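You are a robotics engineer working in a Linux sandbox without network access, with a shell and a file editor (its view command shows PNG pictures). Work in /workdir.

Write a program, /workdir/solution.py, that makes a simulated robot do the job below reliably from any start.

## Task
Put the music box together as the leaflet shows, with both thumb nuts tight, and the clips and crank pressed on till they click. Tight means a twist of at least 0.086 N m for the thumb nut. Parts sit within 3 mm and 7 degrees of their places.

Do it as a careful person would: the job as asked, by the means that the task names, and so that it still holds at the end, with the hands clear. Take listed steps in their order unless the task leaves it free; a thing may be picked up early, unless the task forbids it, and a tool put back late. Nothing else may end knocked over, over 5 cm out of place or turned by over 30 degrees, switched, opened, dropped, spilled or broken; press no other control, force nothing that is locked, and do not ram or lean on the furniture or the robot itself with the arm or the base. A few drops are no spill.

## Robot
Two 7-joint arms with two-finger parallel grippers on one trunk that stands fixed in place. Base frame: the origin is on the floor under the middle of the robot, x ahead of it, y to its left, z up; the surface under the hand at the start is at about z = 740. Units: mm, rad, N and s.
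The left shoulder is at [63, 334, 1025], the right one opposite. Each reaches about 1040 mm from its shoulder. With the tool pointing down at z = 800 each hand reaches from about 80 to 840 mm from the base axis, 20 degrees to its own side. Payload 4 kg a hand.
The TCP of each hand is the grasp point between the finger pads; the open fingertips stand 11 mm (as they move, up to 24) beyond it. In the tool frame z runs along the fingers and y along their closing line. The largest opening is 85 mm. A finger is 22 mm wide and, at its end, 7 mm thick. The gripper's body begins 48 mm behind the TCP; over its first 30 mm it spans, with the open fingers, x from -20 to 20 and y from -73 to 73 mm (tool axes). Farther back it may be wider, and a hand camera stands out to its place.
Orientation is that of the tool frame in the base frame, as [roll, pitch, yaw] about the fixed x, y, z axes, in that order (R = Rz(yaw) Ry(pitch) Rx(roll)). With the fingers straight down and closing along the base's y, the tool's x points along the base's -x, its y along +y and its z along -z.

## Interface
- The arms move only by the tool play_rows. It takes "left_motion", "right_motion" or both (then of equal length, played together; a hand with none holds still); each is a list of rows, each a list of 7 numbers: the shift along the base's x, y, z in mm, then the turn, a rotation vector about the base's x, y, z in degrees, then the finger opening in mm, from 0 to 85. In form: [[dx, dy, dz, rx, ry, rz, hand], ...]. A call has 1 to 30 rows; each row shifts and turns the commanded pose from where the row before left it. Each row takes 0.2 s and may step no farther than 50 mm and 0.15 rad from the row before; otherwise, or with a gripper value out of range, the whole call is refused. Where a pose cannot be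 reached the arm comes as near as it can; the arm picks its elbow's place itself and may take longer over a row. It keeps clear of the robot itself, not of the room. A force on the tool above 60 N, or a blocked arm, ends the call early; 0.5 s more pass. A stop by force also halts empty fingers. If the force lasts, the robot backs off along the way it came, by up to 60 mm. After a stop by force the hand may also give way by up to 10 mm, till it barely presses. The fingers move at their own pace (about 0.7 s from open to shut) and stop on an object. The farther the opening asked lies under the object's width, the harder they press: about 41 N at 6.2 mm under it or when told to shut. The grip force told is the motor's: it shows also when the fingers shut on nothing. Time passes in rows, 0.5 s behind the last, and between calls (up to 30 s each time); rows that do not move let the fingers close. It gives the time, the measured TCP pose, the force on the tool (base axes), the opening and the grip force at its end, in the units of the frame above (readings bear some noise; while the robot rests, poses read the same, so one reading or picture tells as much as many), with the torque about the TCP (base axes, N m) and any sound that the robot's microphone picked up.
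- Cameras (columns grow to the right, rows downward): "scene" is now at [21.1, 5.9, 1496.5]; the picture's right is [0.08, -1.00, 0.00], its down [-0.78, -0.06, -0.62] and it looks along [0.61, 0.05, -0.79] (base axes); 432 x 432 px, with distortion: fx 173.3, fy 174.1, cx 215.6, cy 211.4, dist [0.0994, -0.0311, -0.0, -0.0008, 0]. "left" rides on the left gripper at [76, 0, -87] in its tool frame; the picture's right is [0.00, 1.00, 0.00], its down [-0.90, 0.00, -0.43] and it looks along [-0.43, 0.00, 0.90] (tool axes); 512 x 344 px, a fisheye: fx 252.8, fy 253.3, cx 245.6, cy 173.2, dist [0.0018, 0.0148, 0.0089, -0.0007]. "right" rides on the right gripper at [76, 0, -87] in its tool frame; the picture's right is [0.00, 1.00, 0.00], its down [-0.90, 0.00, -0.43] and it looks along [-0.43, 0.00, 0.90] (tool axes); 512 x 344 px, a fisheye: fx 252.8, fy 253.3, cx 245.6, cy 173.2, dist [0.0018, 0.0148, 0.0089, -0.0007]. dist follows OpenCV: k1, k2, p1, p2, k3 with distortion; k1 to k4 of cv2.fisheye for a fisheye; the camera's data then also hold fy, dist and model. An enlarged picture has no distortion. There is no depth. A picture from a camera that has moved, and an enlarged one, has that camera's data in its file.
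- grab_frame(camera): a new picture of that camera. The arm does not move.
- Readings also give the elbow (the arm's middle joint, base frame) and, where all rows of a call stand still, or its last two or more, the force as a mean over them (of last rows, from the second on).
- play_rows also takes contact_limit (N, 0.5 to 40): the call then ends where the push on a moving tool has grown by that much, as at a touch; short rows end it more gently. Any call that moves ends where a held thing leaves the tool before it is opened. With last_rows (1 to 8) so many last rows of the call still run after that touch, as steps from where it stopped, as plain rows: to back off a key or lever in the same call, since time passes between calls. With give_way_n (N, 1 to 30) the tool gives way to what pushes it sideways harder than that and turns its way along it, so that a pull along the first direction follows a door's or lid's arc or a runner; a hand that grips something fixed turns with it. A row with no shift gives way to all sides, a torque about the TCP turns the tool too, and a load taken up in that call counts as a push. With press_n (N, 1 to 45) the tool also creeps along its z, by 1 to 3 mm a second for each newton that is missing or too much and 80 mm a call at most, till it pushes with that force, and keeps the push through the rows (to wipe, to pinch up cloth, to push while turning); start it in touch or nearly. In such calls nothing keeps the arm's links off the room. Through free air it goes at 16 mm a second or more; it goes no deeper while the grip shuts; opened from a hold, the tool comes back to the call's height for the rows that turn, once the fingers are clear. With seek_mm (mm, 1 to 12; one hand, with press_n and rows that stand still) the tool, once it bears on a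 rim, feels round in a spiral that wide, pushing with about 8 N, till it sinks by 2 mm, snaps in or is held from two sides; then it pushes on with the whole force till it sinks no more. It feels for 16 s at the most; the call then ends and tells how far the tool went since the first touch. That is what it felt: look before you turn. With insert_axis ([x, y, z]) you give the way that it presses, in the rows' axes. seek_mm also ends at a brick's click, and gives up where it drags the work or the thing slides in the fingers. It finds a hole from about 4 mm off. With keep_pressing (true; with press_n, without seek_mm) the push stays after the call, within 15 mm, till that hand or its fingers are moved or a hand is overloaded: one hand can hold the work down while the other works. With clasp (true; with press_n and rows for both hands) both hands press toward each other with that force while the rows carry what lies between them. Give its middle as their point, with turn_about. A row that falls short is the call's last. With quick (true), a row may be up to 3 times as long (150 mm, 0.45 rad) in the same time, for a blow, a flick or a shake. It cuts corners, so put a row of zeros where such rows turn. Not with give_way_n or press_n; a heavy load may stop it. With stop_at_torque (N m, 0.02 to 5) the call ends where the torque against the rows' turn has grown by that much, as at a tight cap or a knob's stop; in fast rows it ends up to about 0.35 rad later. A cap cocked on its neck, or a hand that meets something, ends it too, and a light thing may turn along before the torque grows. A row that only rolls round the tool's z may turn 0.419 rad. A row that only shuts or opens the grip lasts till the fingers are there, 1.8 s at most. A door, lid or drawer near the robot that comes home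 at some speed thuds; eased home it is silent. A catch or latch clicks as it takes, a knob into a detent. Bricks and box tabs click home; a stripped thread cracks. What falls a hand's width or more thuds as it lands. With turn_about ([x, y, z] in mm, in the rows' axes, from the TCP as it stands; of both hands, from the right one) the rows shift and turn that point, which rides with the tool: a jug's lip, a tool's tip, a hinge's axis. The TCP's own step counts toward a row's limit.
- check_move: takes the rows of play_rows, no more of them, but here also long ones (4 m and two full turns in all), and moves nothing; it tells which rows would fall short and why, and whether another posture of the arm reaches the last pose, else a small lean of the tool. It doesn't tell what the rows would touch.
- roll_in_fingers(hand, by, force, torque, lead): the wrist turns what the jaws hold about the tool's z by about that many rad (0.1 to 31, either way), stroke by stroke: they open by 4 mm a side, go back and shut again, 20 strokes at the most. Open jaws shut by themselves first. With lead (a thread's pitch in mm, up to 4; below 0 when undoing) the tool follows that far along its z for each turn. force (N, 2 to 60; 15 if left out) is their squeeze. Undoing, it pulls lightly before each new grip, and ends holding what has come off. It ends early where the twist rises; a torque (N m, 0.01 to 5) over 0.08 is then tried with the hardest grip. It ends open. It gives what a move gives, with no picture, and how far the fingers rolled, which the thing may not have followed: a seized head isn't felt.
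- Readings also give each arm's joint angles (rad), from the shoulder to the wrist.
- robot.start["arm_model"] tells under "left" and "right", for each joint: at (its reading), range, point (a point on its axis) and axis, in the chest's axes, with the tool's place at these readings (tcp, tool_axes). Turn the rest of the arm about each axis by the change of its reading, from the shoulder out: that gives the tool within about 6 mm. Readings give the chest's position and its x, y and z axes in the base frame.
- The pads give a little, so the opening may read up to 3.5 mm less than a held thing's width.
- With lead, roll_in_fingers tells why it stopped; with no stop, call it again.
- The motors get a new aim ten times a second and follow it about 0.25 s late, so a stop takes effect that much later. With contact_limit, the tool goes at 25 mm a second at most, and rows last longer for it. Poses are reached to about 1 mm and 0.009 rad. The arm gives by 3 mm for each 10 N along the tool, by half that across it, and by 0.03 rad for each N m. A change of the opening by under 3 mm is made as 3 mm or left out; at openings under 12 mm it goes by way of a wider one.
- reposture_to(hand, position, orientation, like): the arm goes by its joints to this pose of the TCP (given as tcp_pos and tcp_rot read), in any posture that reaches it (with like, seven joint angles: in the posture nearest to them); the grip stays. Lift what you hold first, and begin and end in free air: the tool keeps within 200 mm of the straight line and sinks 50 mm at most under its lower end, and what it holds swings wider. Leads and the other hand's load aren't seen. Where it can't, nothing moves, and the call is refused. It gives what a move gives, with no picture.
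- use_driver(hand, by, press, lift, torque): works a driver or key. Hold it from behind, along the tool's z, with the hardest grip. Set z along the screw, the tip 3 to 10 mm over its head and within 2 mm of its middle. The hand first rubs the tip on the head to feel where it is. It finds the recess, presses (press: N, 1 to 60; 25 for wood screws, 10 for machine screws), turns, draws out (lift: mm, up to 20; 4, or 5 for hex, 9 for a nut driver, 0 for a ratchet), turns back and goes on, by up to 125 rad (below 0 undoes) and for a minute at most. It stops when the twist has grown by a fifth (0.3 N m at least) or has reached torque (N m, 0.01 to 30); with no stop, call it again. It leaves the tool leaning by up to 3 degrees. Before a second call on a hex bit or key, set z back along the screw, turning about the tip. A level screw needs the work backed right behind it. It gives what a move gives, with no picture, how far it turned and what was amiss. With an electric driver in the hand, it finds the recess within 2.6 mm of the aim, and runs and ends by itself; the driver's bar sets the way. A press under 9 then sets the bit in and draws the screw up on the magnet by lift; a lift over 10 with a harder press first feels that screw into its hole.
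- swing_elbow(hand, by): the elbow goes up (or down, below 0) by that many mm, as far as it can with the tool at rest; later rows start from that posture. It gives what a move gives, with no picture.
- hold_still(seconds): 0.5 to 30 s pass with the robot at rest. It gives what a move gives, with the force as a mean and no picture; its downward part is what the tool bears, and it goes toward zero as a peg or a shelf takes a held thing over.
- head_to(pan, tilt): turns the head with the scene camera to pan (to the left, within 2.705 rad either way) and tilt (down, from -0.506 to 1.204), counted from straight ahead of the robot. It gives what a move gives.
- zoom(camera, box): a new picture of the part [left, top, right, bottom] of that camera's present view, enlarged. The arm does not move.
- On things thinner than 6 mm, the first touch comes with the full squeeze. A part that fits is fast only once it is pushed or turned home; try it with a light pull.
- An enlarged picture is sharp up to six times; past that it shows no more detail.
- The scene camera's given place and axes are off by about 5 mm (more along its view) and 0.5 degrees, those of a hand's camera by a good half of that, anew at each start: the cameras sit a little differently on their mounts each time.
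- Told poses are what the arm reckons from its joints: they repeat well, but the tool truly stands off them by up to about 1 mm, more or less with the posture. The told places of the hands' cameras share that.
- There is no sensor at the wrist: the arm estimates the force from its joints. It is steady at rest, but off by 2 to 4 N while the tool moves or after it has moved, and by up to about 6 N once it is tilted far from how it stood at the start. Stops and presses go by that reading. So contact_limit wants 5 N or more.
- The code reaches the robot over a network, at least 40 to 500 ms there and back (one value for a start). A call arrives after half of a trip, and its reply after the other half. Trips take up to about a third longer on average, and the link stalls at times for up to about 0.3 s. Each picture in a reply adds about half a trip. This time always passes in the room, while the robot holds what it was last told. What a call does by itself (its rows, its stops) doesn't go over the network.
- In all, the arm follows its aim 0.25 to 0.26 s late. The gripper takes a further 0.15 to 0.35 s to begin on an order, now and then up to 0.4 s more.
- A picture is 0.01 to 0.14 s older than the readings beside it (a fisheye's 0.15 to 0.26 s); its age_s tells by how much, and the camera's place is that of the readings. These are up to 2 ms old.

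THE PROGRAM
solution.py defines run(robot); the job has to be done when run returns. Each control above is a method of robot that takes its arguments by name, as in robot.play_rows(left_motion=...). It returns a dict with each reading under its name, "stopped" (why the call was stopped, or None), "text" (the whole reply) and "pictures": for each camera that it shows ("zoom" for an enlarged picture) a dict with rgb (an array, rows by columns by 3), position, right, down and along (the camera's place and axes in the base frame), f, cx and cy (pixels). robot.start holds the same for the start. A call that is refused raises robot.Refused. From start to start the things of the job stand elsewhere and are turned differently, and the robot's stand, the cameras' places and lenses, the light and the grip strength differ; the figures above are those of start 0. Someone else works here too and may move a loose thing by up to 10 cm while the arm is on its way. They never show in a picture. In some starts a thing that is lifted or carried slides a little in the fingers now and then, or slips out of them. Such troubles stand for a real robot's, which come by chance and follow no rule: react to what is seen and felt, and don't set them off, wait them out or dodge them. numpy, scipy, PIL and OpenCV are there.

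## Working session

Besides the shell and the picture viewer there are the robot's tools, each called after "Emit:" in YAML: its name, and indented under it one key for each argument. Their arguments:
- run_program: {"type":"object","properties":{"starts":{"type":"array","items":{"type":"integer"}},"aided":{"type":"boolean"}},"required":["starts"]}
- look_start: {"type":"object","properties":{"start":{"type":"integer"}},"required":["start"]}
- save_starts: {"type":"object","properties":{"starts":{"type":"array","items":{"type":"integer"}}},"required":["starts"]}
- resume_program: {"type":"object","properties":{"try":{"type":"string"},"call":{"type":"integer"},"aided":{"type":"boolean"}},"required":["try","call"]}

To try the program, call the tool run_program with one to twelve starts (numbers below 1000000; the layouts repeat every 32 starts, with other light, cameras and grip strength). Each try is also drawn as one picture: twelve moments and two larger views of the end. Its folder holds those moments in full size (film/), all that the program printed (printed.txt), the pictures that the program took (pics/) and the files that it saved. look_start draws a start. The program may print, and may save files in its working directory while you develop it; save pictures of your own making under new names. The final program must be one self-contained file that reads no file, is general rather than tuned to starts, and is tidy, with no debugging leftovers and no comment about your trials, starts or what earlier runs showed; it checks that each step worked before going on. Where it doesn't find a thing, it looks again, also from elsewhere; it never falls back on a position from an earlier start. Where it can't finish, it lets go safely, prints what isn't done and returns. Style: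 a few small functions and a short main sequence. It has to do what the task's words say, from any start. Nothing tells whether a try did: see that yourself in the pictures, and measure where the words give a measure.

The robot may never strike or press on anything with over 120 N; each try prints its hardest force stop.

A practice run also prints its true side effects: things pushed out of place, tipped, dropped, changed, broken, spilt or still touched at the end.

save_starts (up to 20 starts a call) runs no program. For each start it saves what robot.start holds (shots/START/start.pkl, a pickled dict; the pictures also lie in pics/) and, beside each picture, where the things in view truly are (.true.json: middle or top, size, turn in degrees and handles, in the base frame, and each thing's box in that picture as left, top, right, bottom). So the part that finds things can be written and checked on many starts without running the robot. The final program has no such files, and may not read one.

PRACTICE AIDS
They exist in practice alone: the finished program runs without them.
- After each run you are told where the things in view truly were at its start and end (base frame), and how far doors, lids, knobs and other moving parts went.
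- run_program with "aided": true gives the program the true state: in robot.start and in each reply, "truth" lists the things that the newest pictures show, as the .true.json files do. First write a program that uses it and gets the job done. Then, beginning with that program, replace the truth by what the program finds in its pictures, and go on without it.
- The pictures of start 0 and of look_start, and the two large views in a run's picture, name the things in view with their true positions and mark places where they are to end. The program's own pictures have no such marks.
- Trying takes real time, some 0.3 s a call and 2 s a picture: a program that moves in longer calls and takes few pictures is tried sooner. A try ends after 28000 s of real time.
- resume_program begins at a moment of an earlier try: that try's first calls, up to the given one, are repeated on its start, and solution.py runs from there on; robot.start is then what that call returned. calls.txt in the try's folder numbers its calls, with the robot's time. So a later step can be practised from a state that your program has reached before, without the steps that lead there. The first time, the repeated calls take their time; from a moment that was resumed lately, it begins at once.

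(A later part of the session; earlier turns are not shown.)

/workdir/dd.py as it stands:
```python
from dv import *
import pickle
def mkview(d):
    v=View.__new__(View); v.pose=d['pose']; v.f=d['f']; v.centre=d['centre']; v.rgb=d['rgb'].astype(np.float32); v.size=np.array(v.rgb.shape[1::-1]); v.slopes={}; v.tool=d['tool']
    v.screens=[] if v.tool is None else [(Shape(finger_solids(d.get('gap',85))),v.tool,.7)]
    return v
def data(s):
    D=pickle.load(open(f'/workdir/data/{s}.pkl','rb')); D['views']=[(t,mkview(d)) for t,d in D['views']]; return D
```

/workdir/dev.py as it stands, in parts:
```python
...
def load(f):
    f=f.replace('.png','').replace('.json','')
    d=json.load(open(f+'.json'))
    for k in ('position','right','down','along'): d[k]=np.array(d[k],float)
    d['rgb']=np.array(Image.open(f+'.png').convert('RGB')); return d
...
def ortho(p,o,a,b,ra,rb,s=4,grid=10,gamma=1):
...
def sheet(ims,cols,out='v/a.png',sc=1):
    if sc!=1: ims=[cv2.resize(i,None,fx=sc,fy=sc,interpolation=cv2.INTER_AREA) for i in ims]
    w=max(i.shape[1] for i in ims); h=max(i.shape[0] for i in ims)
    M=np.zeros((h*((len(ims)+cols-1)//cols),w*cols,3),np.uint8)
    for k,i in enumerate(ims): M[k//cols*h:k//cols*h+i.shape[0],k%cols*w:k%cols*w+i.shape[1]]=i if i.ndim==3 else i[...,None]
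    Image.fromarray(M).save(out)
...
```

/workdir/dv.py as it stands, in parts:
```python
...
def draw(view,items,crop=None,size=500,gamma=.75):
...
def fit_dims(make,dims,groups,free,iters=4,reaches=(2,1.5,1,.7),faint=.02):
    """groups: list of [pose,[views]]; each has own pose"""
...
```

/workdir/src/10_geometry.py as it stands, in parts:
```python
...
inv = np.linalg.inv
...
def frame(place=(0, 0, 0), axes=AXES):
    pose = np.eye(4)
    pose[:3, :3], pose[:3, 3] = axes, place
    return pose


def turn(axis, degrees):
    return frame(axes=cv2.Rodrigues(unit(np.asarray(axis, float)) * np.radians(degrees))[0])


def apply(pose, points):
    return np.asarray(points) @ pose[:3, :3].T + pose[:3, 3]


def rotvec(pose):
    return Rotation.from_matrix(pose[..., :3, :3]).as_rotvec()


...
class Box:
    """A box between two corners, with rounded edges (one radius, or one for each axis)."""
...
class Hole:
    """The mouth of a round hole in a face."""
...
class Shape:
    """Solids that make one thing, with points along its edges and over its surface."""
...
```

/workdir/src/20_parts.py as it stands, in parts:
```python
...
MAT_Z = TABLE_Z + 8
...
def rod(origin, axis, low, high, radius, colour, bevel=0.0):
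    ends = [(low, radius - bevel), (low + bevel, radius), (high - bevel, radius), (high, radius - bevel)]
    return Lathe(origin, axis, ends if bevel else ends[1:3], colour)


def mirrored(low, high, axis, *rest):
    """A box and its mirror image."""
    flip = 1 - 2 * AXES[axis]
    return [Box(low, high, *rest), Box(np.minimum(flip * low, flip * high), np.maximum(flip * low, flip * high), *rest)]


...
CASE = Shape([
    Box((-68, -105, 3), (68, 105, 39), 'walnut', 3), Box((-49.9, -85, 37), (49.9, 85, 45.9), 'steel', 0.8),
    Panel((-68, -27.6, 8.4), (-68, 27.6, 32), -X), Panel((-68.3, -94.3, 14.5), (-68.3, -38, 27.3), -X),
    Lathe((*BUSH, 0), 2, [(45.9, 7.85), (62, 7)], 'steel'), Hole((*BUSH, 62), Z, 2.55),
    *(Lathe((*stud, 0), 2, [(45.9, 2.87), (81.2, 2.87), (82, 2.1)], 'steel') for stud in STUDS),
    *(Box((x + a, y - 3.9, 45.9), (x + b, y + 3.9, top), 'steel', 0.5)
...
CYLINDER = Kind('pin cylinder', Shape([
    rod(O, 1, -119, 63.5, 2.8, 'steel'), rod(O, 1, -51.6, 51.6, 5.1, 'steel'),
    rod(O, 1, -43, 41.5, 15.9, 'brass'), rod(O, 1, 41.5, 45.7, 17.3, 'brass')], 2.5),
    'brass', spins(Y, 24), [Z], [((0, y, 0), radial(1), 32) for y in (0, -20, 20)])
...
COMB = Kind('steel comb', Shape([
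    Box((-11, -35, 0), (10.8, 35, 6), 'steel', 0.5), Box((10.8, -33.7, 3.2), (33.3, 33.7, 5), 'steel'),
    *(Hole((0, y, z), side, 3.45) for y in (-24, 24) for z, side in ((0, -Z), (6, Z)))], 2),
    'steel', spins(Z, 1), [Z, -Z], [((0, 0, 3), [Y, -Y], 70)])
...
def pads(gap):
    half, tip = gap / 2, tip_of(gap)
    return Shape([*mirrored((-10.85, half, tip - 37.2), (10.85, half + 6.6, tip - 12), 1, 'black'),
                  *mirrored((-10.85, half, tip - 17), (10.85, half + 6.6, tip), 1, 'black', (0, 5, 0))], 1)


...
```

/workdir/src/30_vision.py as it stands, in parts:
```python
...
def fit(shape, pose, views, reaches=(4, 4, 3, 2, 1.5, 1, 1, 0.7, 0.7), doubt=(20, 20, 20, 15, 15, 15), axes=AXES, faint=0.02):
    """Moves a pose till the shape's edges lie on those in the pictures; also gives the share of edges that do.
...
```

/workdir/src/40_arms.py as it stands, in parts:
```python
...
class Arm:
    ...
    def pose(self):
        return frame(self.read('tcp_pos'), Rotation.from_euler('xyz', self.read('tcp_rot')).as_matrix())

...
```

View /workdir/v/a.png

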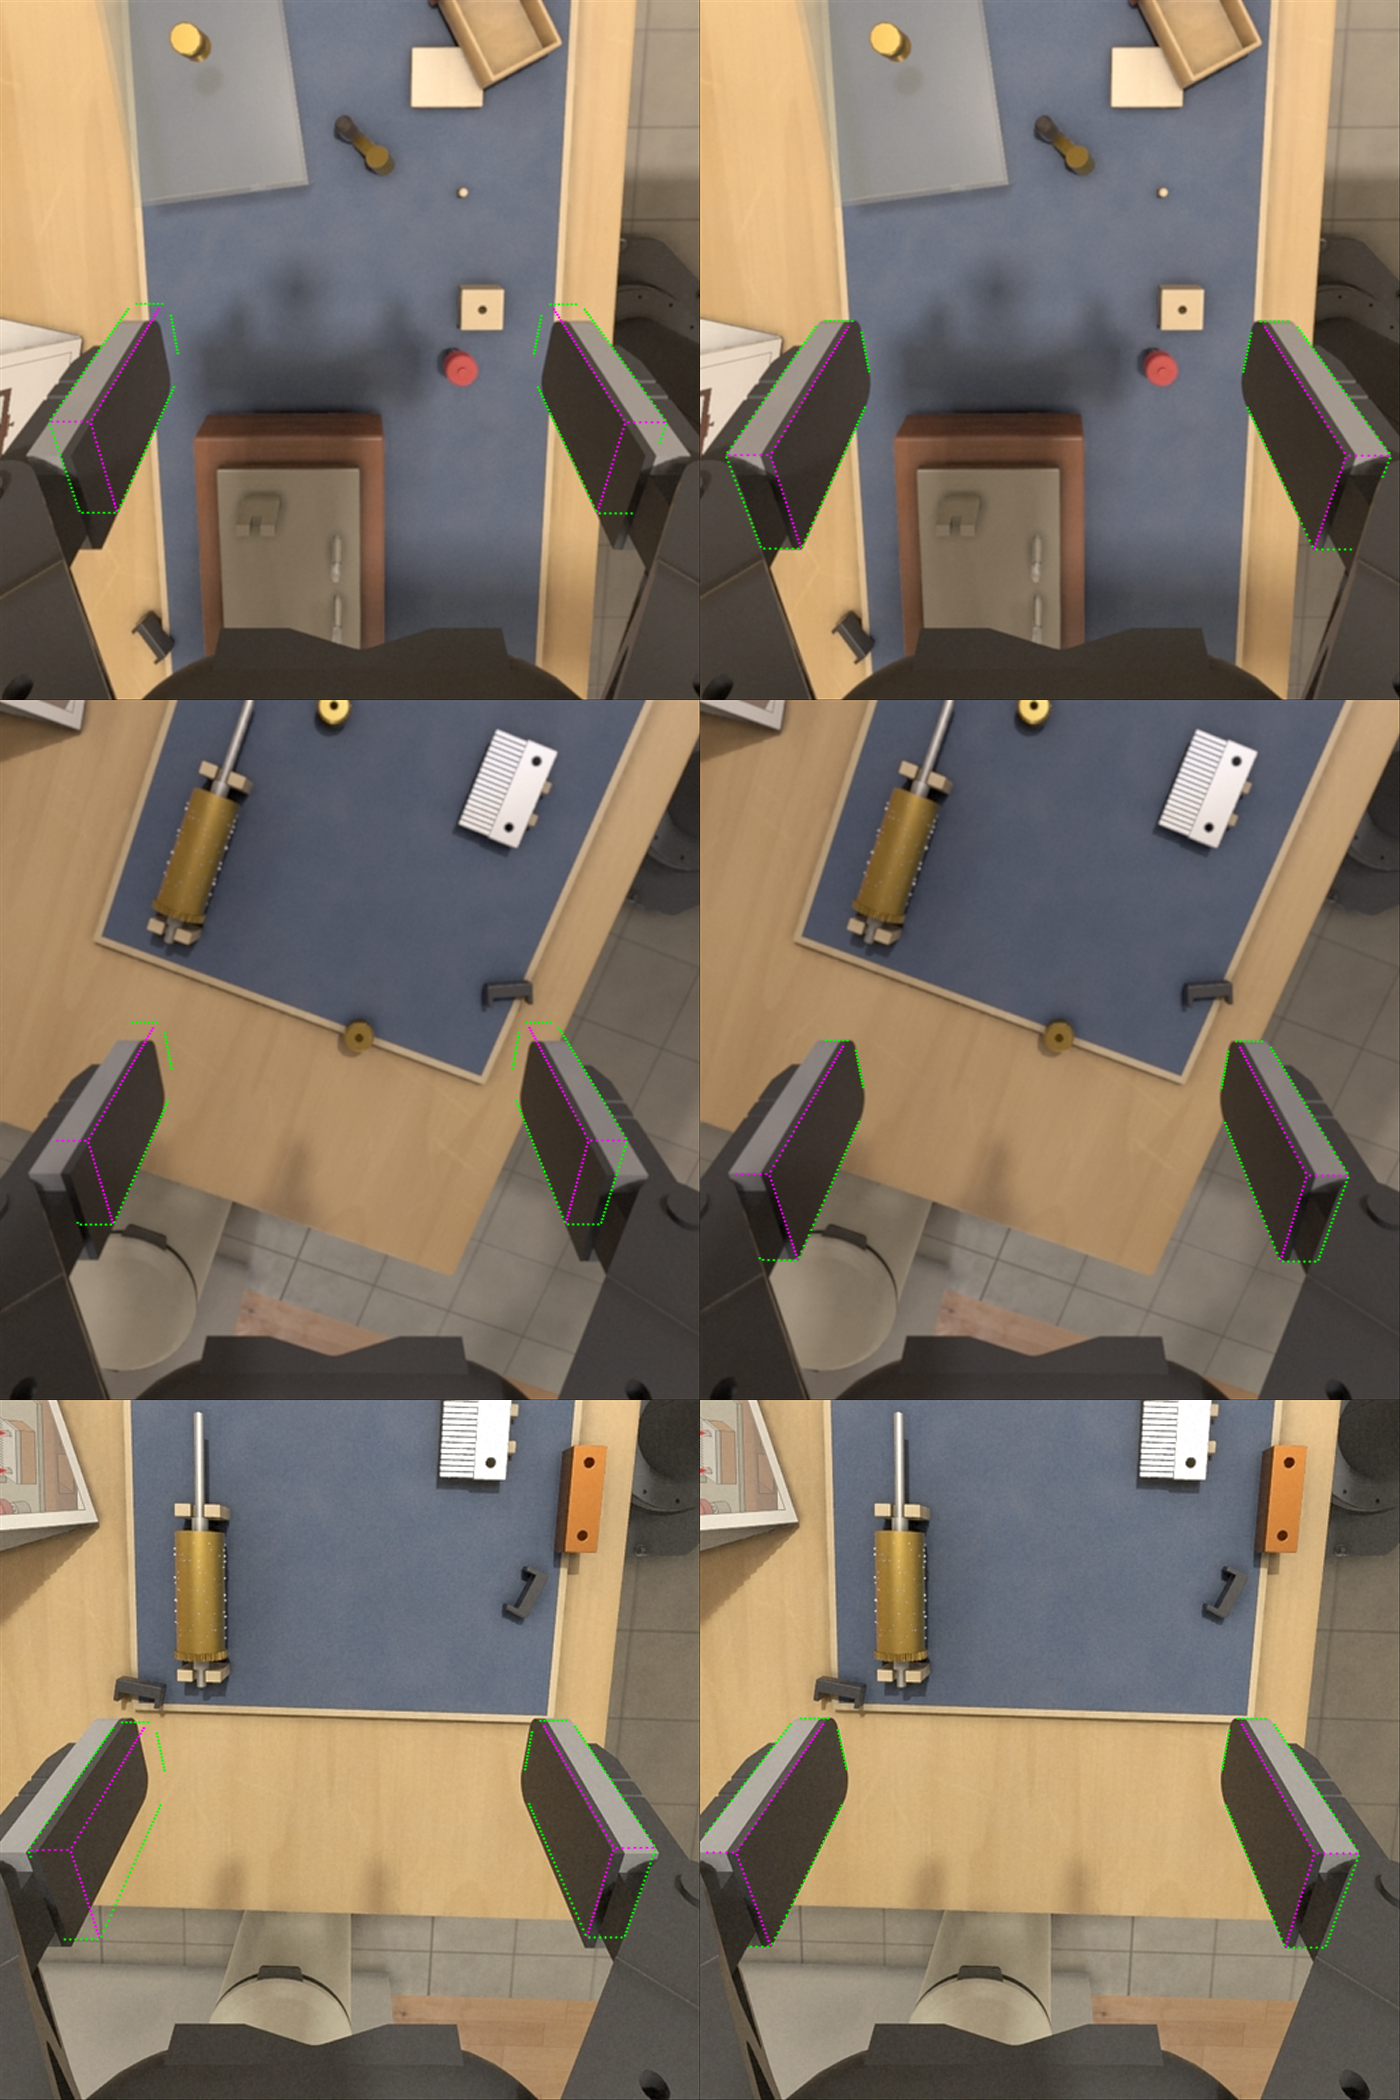

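```bash
cd /workdir && cat > fixdata.py <<'E'
# recalibrate saved data offline and fit case; store into data/N.pkl (drops the start pictures to save space)
from dd import *
for s in (1,2,3,7,8,9,10,12,14,16,18):
    D=pickle.load(open(f'data/{s}.pkl','rb'))
    if 'case' in D: continue
    mount=None
    for t,d in D['views']:
        if t=='cal':
            view=mkview(d); view.screens = [(Shape(mirrored((-12, 50, -60), (9, 70, 6), 1, 'black')), view.tool, 0)]
            guesses = [view.tool @ frame(3 * np.array(shift)) for shift in itertools.product((-1,0,1),(-1,0,1),(-2,-1,0,1,2))]
            tool,score=max([fit(pads(85), guess, [view], (4,3,2,2,1,1,.5,.5), (0.3, 0.3, 0.3, 5, 5, 5)) for guess in guesses],key=lambda f:f[1])
            mount=inv(tool)@view.pose; print(s,round(score,2),end=' ')
        elif d['tool'] is not None: d['pose']=d['tool']@mount
    t=[t for t in D['truth'] if 'case' in t['name']][0]
    g=frame((*t['centre'][:2],MAT_Z))@turn(Z,t['yaw']+90)
    ov=[mkview(d) for t,d in D['views'] if t=='over']
    c,sc=fit(CASE,g,ov[1:2],doubt=(.05,.05,3,5,5,.3)); print(round(sc,2),(inv(g)@c)[:3,3],end=' ')
    hv=[mkview(d) for t,d in D['views'] if t=='head']
    h,sc=max([fit(CASE,frame((x,y,0))@c,hv[1:2],(8,8,6,4,3,2,2),doubt=(.4,.4,.4,15,15,5)) for x in(-8,0,8) for y in (-8,0,8)],key=lambda f:f[1]); print(round(sc,2),(inv(c)@h)[:3,3],np.degrees(rotvec(inv(c)@h)))
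    D['case']=c; D['case_head']=h
    pickle.dump(D,open(f'data/{s}.pkl','wb'))
E
python3 fixdata.py
cat > t.py <<'E'
from dd import *
def orth(v,K,z,rx,ry,s=3,grid=10):
    p=dict(position=v.eye,right=v.pose[:3,0],down=v.pose[:3,1],along=v.pose[:3,2],f=v.f,cx=v.centre[0],cy=v.centre[1],rgb=v.rgb.astype(np.uint8))
    return ortho(p,apply(K,(0,0,z)),K[:3,1],K[:3,0],ry,rx,s,grid)
D=data(12); K=D['case']; ov=[v for t,v in D['views'] if t=='over']
sheet([orth(ov[0],K,0,(-230,140),(120,450),2.6,20),orth(ov[2],K,0,(-230,140),(-450,-120),2.6,20)],2)
E
python3 t.py
```

```text
1 0.86 1 0.88 0.85 [-0.14 -0.83 -0.1 ] 0.84 [-0.71 -1.4   7.04] [-0.09  0.01  0.  ]
2 0.85 2 0.8 0.83 [ 1.82 -0.35  0.47] 0.79 [ 2.09  1.98 -6.65] [-0.22 -0.77  0.07]
3 0.85 3 0.81 0.86 [-1.11  0.99 -0.05] 0.59 [ -6.64 -11.94   7.96] [ 0.03  0.31 -0.34]
7 0.86 7 0.79 0.86 [-0.73 -0.63 -0.19] 0.86 [-0.51  6.69  3.72] [-0.03  0.   -0.14]
8 0.87 8 0.82 Traceback (most recent call last):
  File "/workdir/fixdata.py", line 14, in <module>
    t=[t for t in D['truth'] if 'case' in t['name']][0]
      ~~~~~~~~~~~~~~~~~~~~~~~~~~~~~~~~~~~~~~~~~~~~~~^^^
IndexError: list index out of range
Traceback (most recent call last):
  File "/workdir/t.py", line 5, in <module>
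    D=data(12); K=D['case']; ov=[v for t,v in D['views'] if t=='over']
                  ~^^^^^^^^
KeyError: 'case'
```

View /workdir/v/a.png

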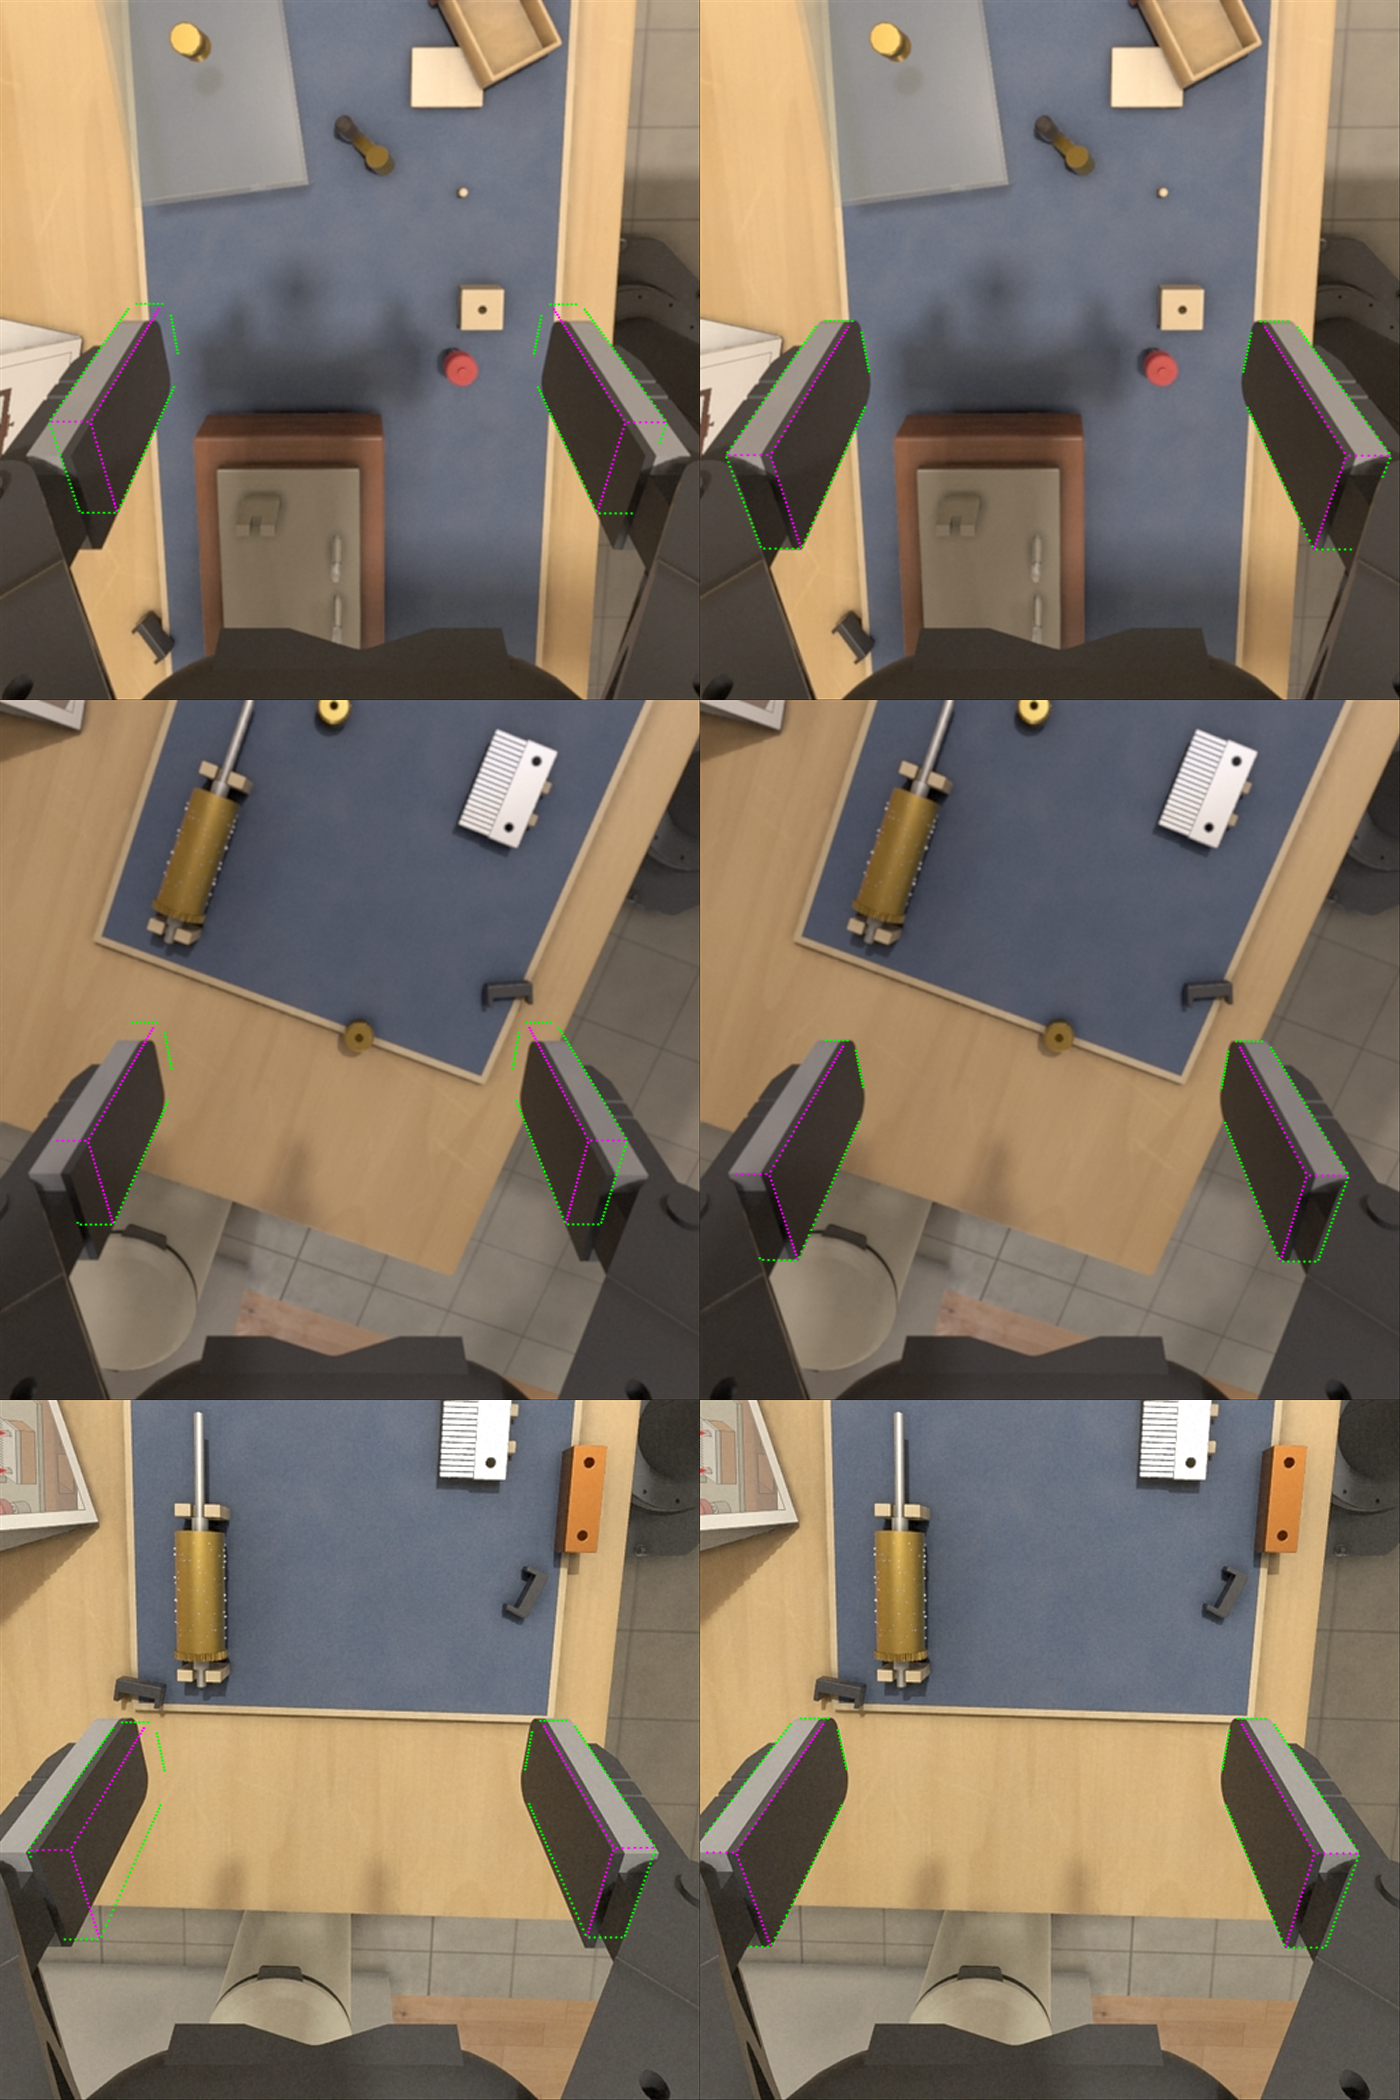

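```bash
cd /workdir && rm v/a.png; sed -i "s/if 'case' in t\['name'\]/if 'board' in t['name']/; s/@turn(Z,t\['yaw'\]+90)/@turn(Z,t['yaw']+90)@frame((45,0,0))/" fixdata.py && python3 fixdata.py && python3 t.py; python3 -c "
from dd import *
print([(t['name'],t['centre']) for t in data(8)['truth']])"
```

```text
8 0.87 8 0.82 0.86 [ 0.86 -0.8  -0.06] 0.83 [ -0.51  -2.52 -10.41] [-0.24 -0.3   0.22]
9 0.88 9 0.8 0.87 [-0.88 -1.2   0.08] 0.84 [0.35 4.15 5.23] [ 0.21  0.08 -0.01]
10 0.89 10 0.83 0.86 [ 1.27 -0.05 -0.34] 0.74 [-1.79 -0.48 -8.27] [-0.11 -0.39  0.44]
12 0.84 12 0.83 0.86 [-1.67  0.49 -0.29] 0.83 [-5.9   1.05  0.34] [ 0.13  0.05 -0.25]
14 0.89 14 0.77 0.86 [-0.29  0.05 -0.07] 0.84 [-0.88 -4.86  2.5 ] [ 0.23 -0.04 -0.31]
16 0.83 16 0.8 0.86 [ 1.18  0.04 -0.1 ] 0.83 [-7.57  7.52  7.5 ] [-0.37 -0.43  0.84]
18 0.83 18 0.74 0.85 [-0.09 -0.46 -0.27] 0.85 [ 6.37 -4.52 -0.97] [-0.31 -0.3   0.12]
[('pin cylinder', [755.0, 242.0, 772.0]), ('comb block', [522.0, -83.0, 758.0]), ('steel comb', [576.0, 143.0, 759.0]), ('flywheel', [507.0, -200.0, 759.0]), ('trinket drawer', [565.0, -386.0, 761.0]), ('clear cover', [837.0, -390.0, 789.0]), ('bearing clip', [801.0, 343.0, 754.0]), ('bearing clip', [528.0, 26.0, 754.0]), ('thumb nut', [667.0, 201.0, 755.0]), ('thumb nut', [734.0, 370.0, 751.0]), ('crank', [669.0, -343.0, 763.0]), ('music box work board', [668.0, -63.0, 758.0])]
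```

View /workdir/v/a.png

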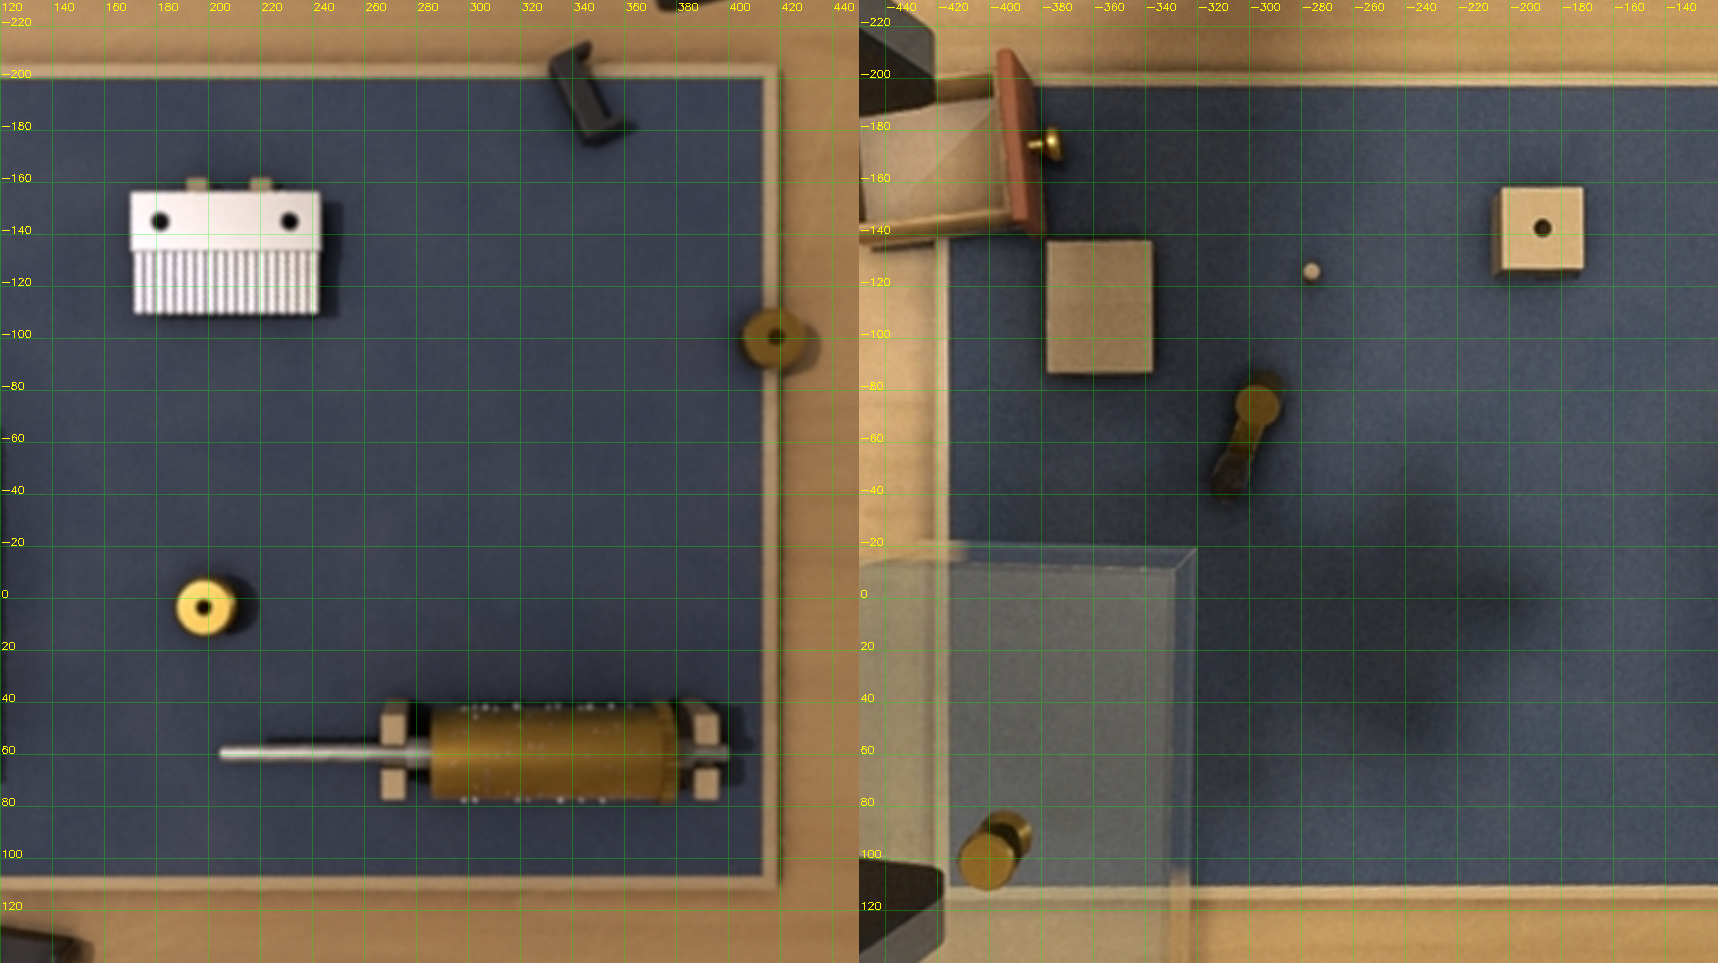

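```bash
cd /workdir && rm v/a.png; cat >> dd.py <<'E'
def data2(s):
    D=data(s); c=D['case']@inv(D['case_head'])
    for t,v in D['views']:
        if t in('head','mid','wide'): v.told=v.pose; v.pose=c@v.pose
    return D
def of(D,tag): return [v for t,v in D['views'] if t==tag or t[0]==tag]
STARTS=(1,2,3,7,8,9,10,12,14,16,18)
E
cat > t.py <<'E'
from dd import *
ims=[]
for s in (1,2,3,7,8,9):
    D=data2(s)
    ims+=[cv2.resize(of(D,n)[0].rgb.astype(np.uint8),(400,400)) for n in ('trinket drawer','flywheel')]
sheet(ims,4)
E
python3 t.py
```

```text
(no output)
```

View /workdir/v/a.png

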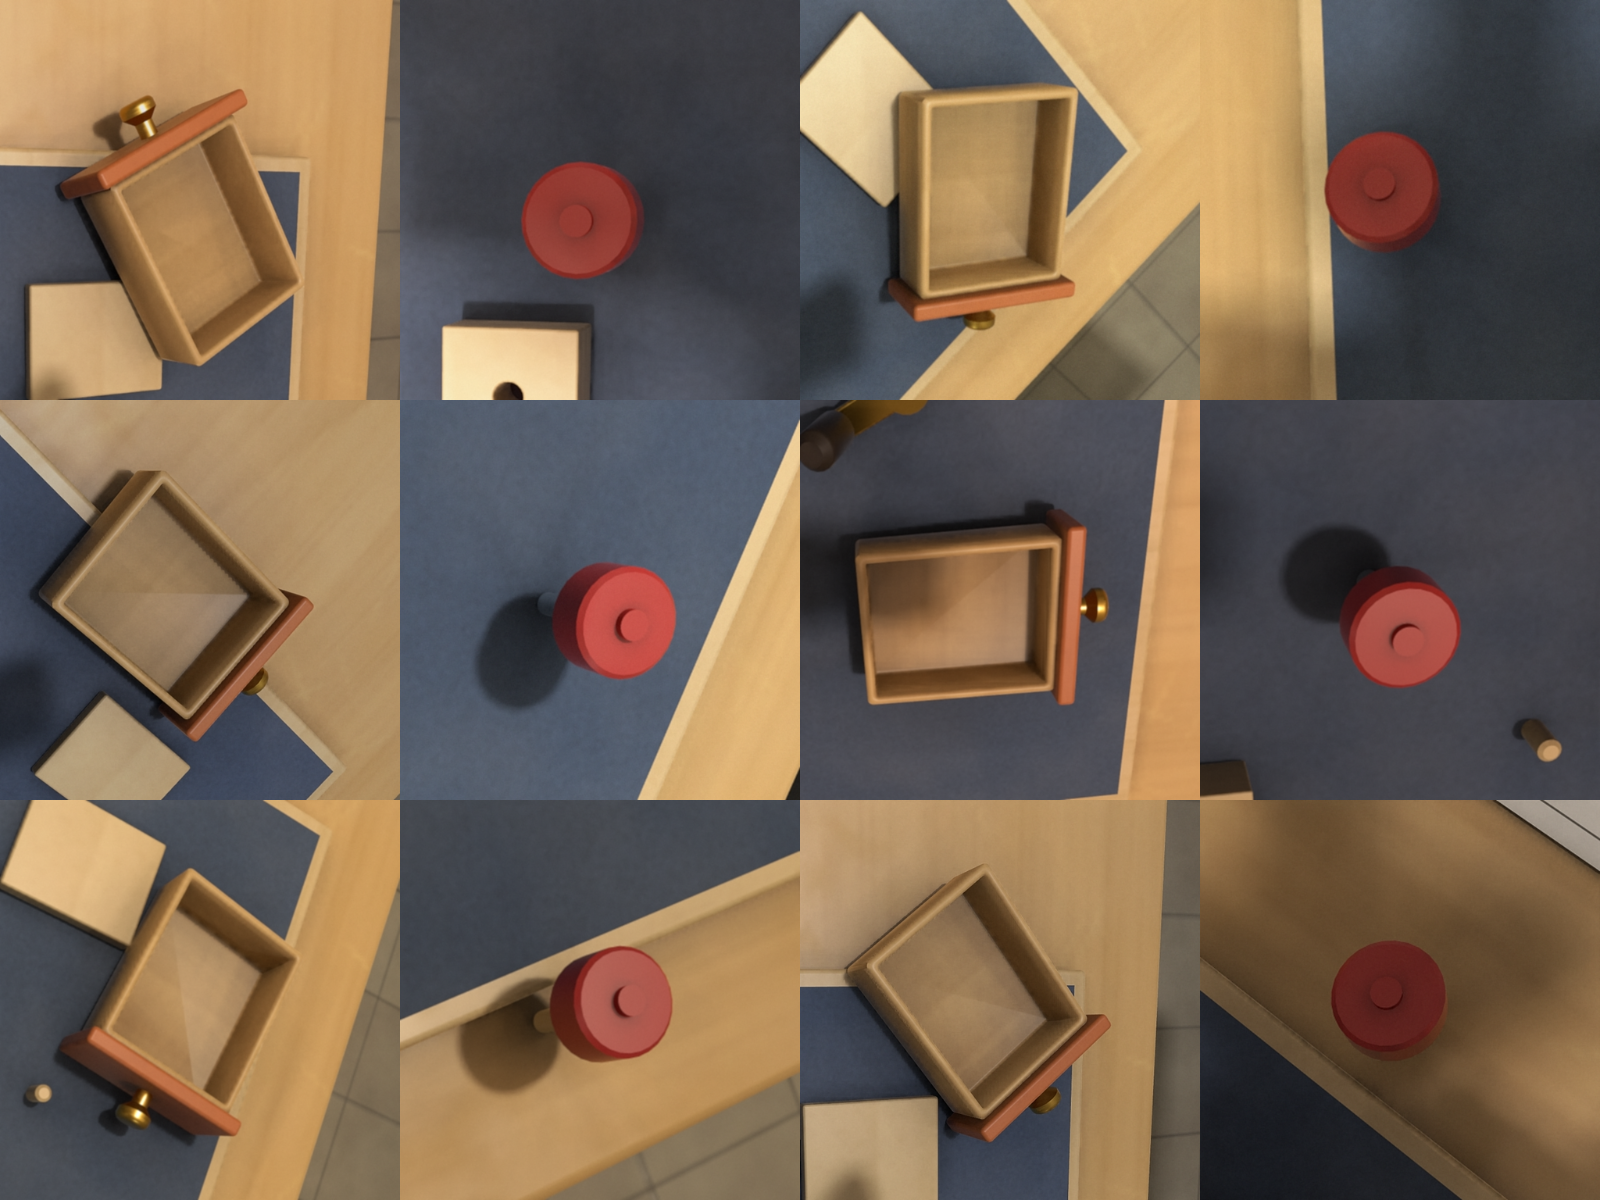

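```bash
cd /workdir && rm v/a.png; cat > m_fix.py <<'E'
from dd import *
def holder(a=15,h=14,r=3): return Shape([Box((-a,-a,0),(a,a,h),'pine',.8),Hole((0,0,h),Z,r)],2)
def peg(r=2.7,h=10): return Shape([rod(O,2,0,h,r,'pine')],1)
def pad(a=25,b=20,h=3): return Shape([Box((-a,-b,0),(a,b,h),'pine',.5)],2)
D=data2(12); K=D['case']; V=[of(D,'over')[2],of(D,'head')[2]]
ims=[]
for mk,dims,xy in ((holder,dict(a=15,h=14,r=3),(-139,-190)),(peg,dict(r=2.7,h=10),(-124,-277)),(pad,dict(a=25,b=20,h=3),(-112,-357))):
    G=[[K@frame((*xy,0)),V]]
    d=fit_dims(mk,dims,G,list(dims),reaches=(3,2,1.5,1)); print((inv(K)@G[0][0])[:3,3])
    ims+=[draw(v,[(mk(**d),G[0][0])],2,300) for v in V]
# cradle + rails
def cradle(a=15,y0=52,y1=60,top=4,s=4,bot=-24):
    return Shape([*CYLINDER.shape.solids,*(b for x0,x1,t in ((-a,-s,top),(-s,s,-3),(s,a,top)) for b in mirrored((x0,y0,bot),(x1,y1,t),1,'pine',.5))],2.5)
def rails(x0=-14,x1=30,y0=8,y1=16,bot=-8):
    return Shape([*COMB.shape.solids,*mirrored((x0,y0,bot),(x1,y1,0),1,'pine',.5)],2)
for mk,dims,name,off in ((cradle,dict(a=15,y0=52,y1=60,top=4,s=4,bot=-24),'pin cylinder',(0,28,0)),(rails,dict(x0=-14,x1=30,y0=8,y1=16,bot=-8),'steel comb',(-11,0,-3))):
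    G=[]
    for s in (1,3,12,18):
        D=data2(s); t=[t for t in D['truth'] if t['name']==name][0]
        G.append([frame(t['centre'])@turn(Z,t['yaw']+90)@frame(off),of(D,name)+of(D,'head')[:1]])
        print((inv(D['case'])@G[-1][0])[:3,3],np.degrees(rotvec(inv(D['case'])@G[-1][0]))[2].round(1))
    d=fit_dims(mk,dims,G,list(dims),reaches=(3,2,1.5,1))
    ims+=[draw(v,[(mk(**d),G[0][0])],1.1,300) for v in G[0][1]]
sheet(ims,6)
E
python3 m_fix.py
```

```text
a=15.48(0.09) h=15.04(0.44) r=2.67(0.14) 
scores [0.85]
[-138.8  -191.16   -0.85]
r=3.05(0.14) h=9.35(0.78) 
scores [0.91]
[-124.93 -275.9     0.64]
a=25.77(0.12) b=20.79(0.15) h=0.23(0.44) 
scores [0.98]
[-111.35 -356.51    2.97]
[ 26.49 301.71  24.12] 89.7
[ 27.62 300.85  24.05] 89.6
[ 26.74 301.23  24.28] 89.9
[ 26.78 301.27  24.26] 90.4
a=15.10(0.19) y0=51.99(0.13) y1=59.32(0.16) top=3.77(0.28) s=3.78(0.32) bot=-24.51(0.48) 
scores [0.05 0.07 0.06 0.09]
[-139.92  210.46    8.1 ] -0.3
[-138.88  209.53    8.04] -0.4
[-138.78  209.21    8.26] -0.1
[-139.93  209.61    8.26] 0.4
x0=-12.55(0.08) x1=30.80(0.15) y0=7.98(0.09) y1=16.06(0.10) bot=-10.05(0.30) 
scores [0.82 0.66 0.8  0.78]
```

View /workdir/v/a.png

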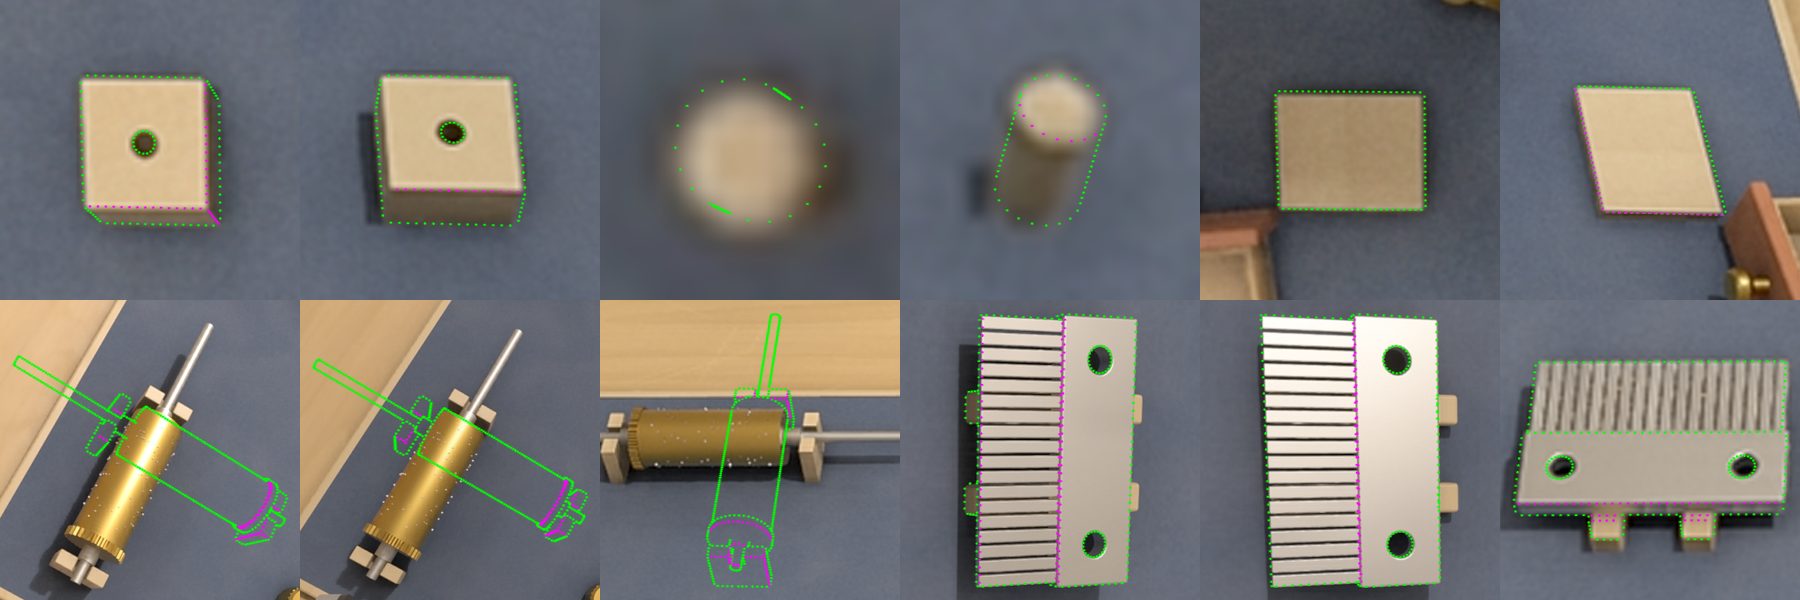

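```bash
cd /workdir && rm v/a.png; cat > t.py <<'E'
from dd import *
H=Shape([Box((-15.3,-15.3,0),(15.3,15.3,14),'pine',.8),Hole((0,0,14),Z,2.6)],2); P=Shape([rod(O,2,0,10,2.8,'pine')],1); A=Shape([Box((-25.3,-20.3,0),(25.3,20.3,3),'pine',.5)],2)
for s in STARTS:
    D=data2(s); K=D['case']; V=[of(D,'over')[2]]
    print(s,end=' ')
    for sh,xy in ((H,(-139,-190)),(P,(-125,-276)),(A,(-111,-357))):
        p,sc=fit(sh,K@frame((*xy,0)),V,doubt=(.1,.1,.1,9,9,.1)); print((inv(K)@p)[:2,3],round(sc,2),end=' ')
    p,sc=fit(CYLINDER.shape,K@frame((55,329,24)),of(D,'pin cylinder')); print((inv(K)@p)[:3,3],round(sc,2),end=' ')
    p,sc=fit(COMB.shape,K@frame((-140,210,8)),of(D,'steel comb')); print((inv(K)@p)[:3,3],round(sc,2))
E
python3 t.py
```

```text
1 [-141.48 -189.92] 0.79 [-126.45 -275.48] 0.88 [-113.97 -356.02] 0.79 [ 54.09 330.37  21.11] 0.6 [-140.31  210.58    8.21] 0.88
2 [-137.48 -189.28] 0.28 [-128.23 -274.66] 0.79 [-114.76 -354.49] 0.67 [ 54.32 327.43  19.03] 0.67 [-140.34  210.5     9.01] 0.88
3 [-140.25 -188.92] 0.8 [-125.16 -274.62] 0.88 [-113.35 -355.  ] 0.99 [ 55.51 328.08  20.1 ] 0.65 [-139.1   210.17    8.52] 0.85
7 [-139.4  -188.66] 0.77 [-123.85 -274.32] 0.87 [-111.71 -356.48] 0.48 [ 55.76 330.    22.26] 0.54 [-139.22  209.88    8.39] 0.84
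8 [-140.29 -186.27] 0.8 [-126.16 -278.15] 0.21 [-111.3 -359.2] 0.37 [ 54.69 329.22  21.44] 0.58 [-140.11  210.16    7.82] 0.86
9 [-140.72 -186.86] 0.8 [-125.57 -272.59] 0.9 [-113.31 -359.63] 0.4 [ 55.64 330.6   23.65] 0.56 [-139.3   210.92    8.6 ] 0.88
10 [-141.57 -190.47] 0.78 [-127.01 -275.78] 0.89 [-109.93 -356.33] 0.54 [ 54.67 330.23  22.95] 0.62 [-139.8   210.55    8.16] 0.88
12 [-139.03 -191.4 ] 0.78 [-124.14 -276.68] 0.86 [-111.83 -357.34] 0.95 [ 53.67 329.15  20.69] 0.56 [-140.22  209.77    8.03] 0.84
14 [-142.03 -190.41] 0.77 [-126.41 -276.15] 0.84 [-113.2  -356.51] 0.66 [ 54.99 330.14  22.02] 0.65 [-139.63  210.41    8.43] 0.89
16 [-141.39 -188.84] 0.78 [-125.92 -274.11] 0.84 [-113.74 -355.14] 0.57 [ 53.73 330.74  22.44] 0.59 [-140.41  210.51    8.2 ] 0.84
18 [-140.96 -188.66] 0.75 [-125.48 -274.02] 0.88 [-113.49 -354.08] 0.45 [ 53.2  329.72  23.37] 0.7 [-140.95  209.31    7.48] 0.85
```

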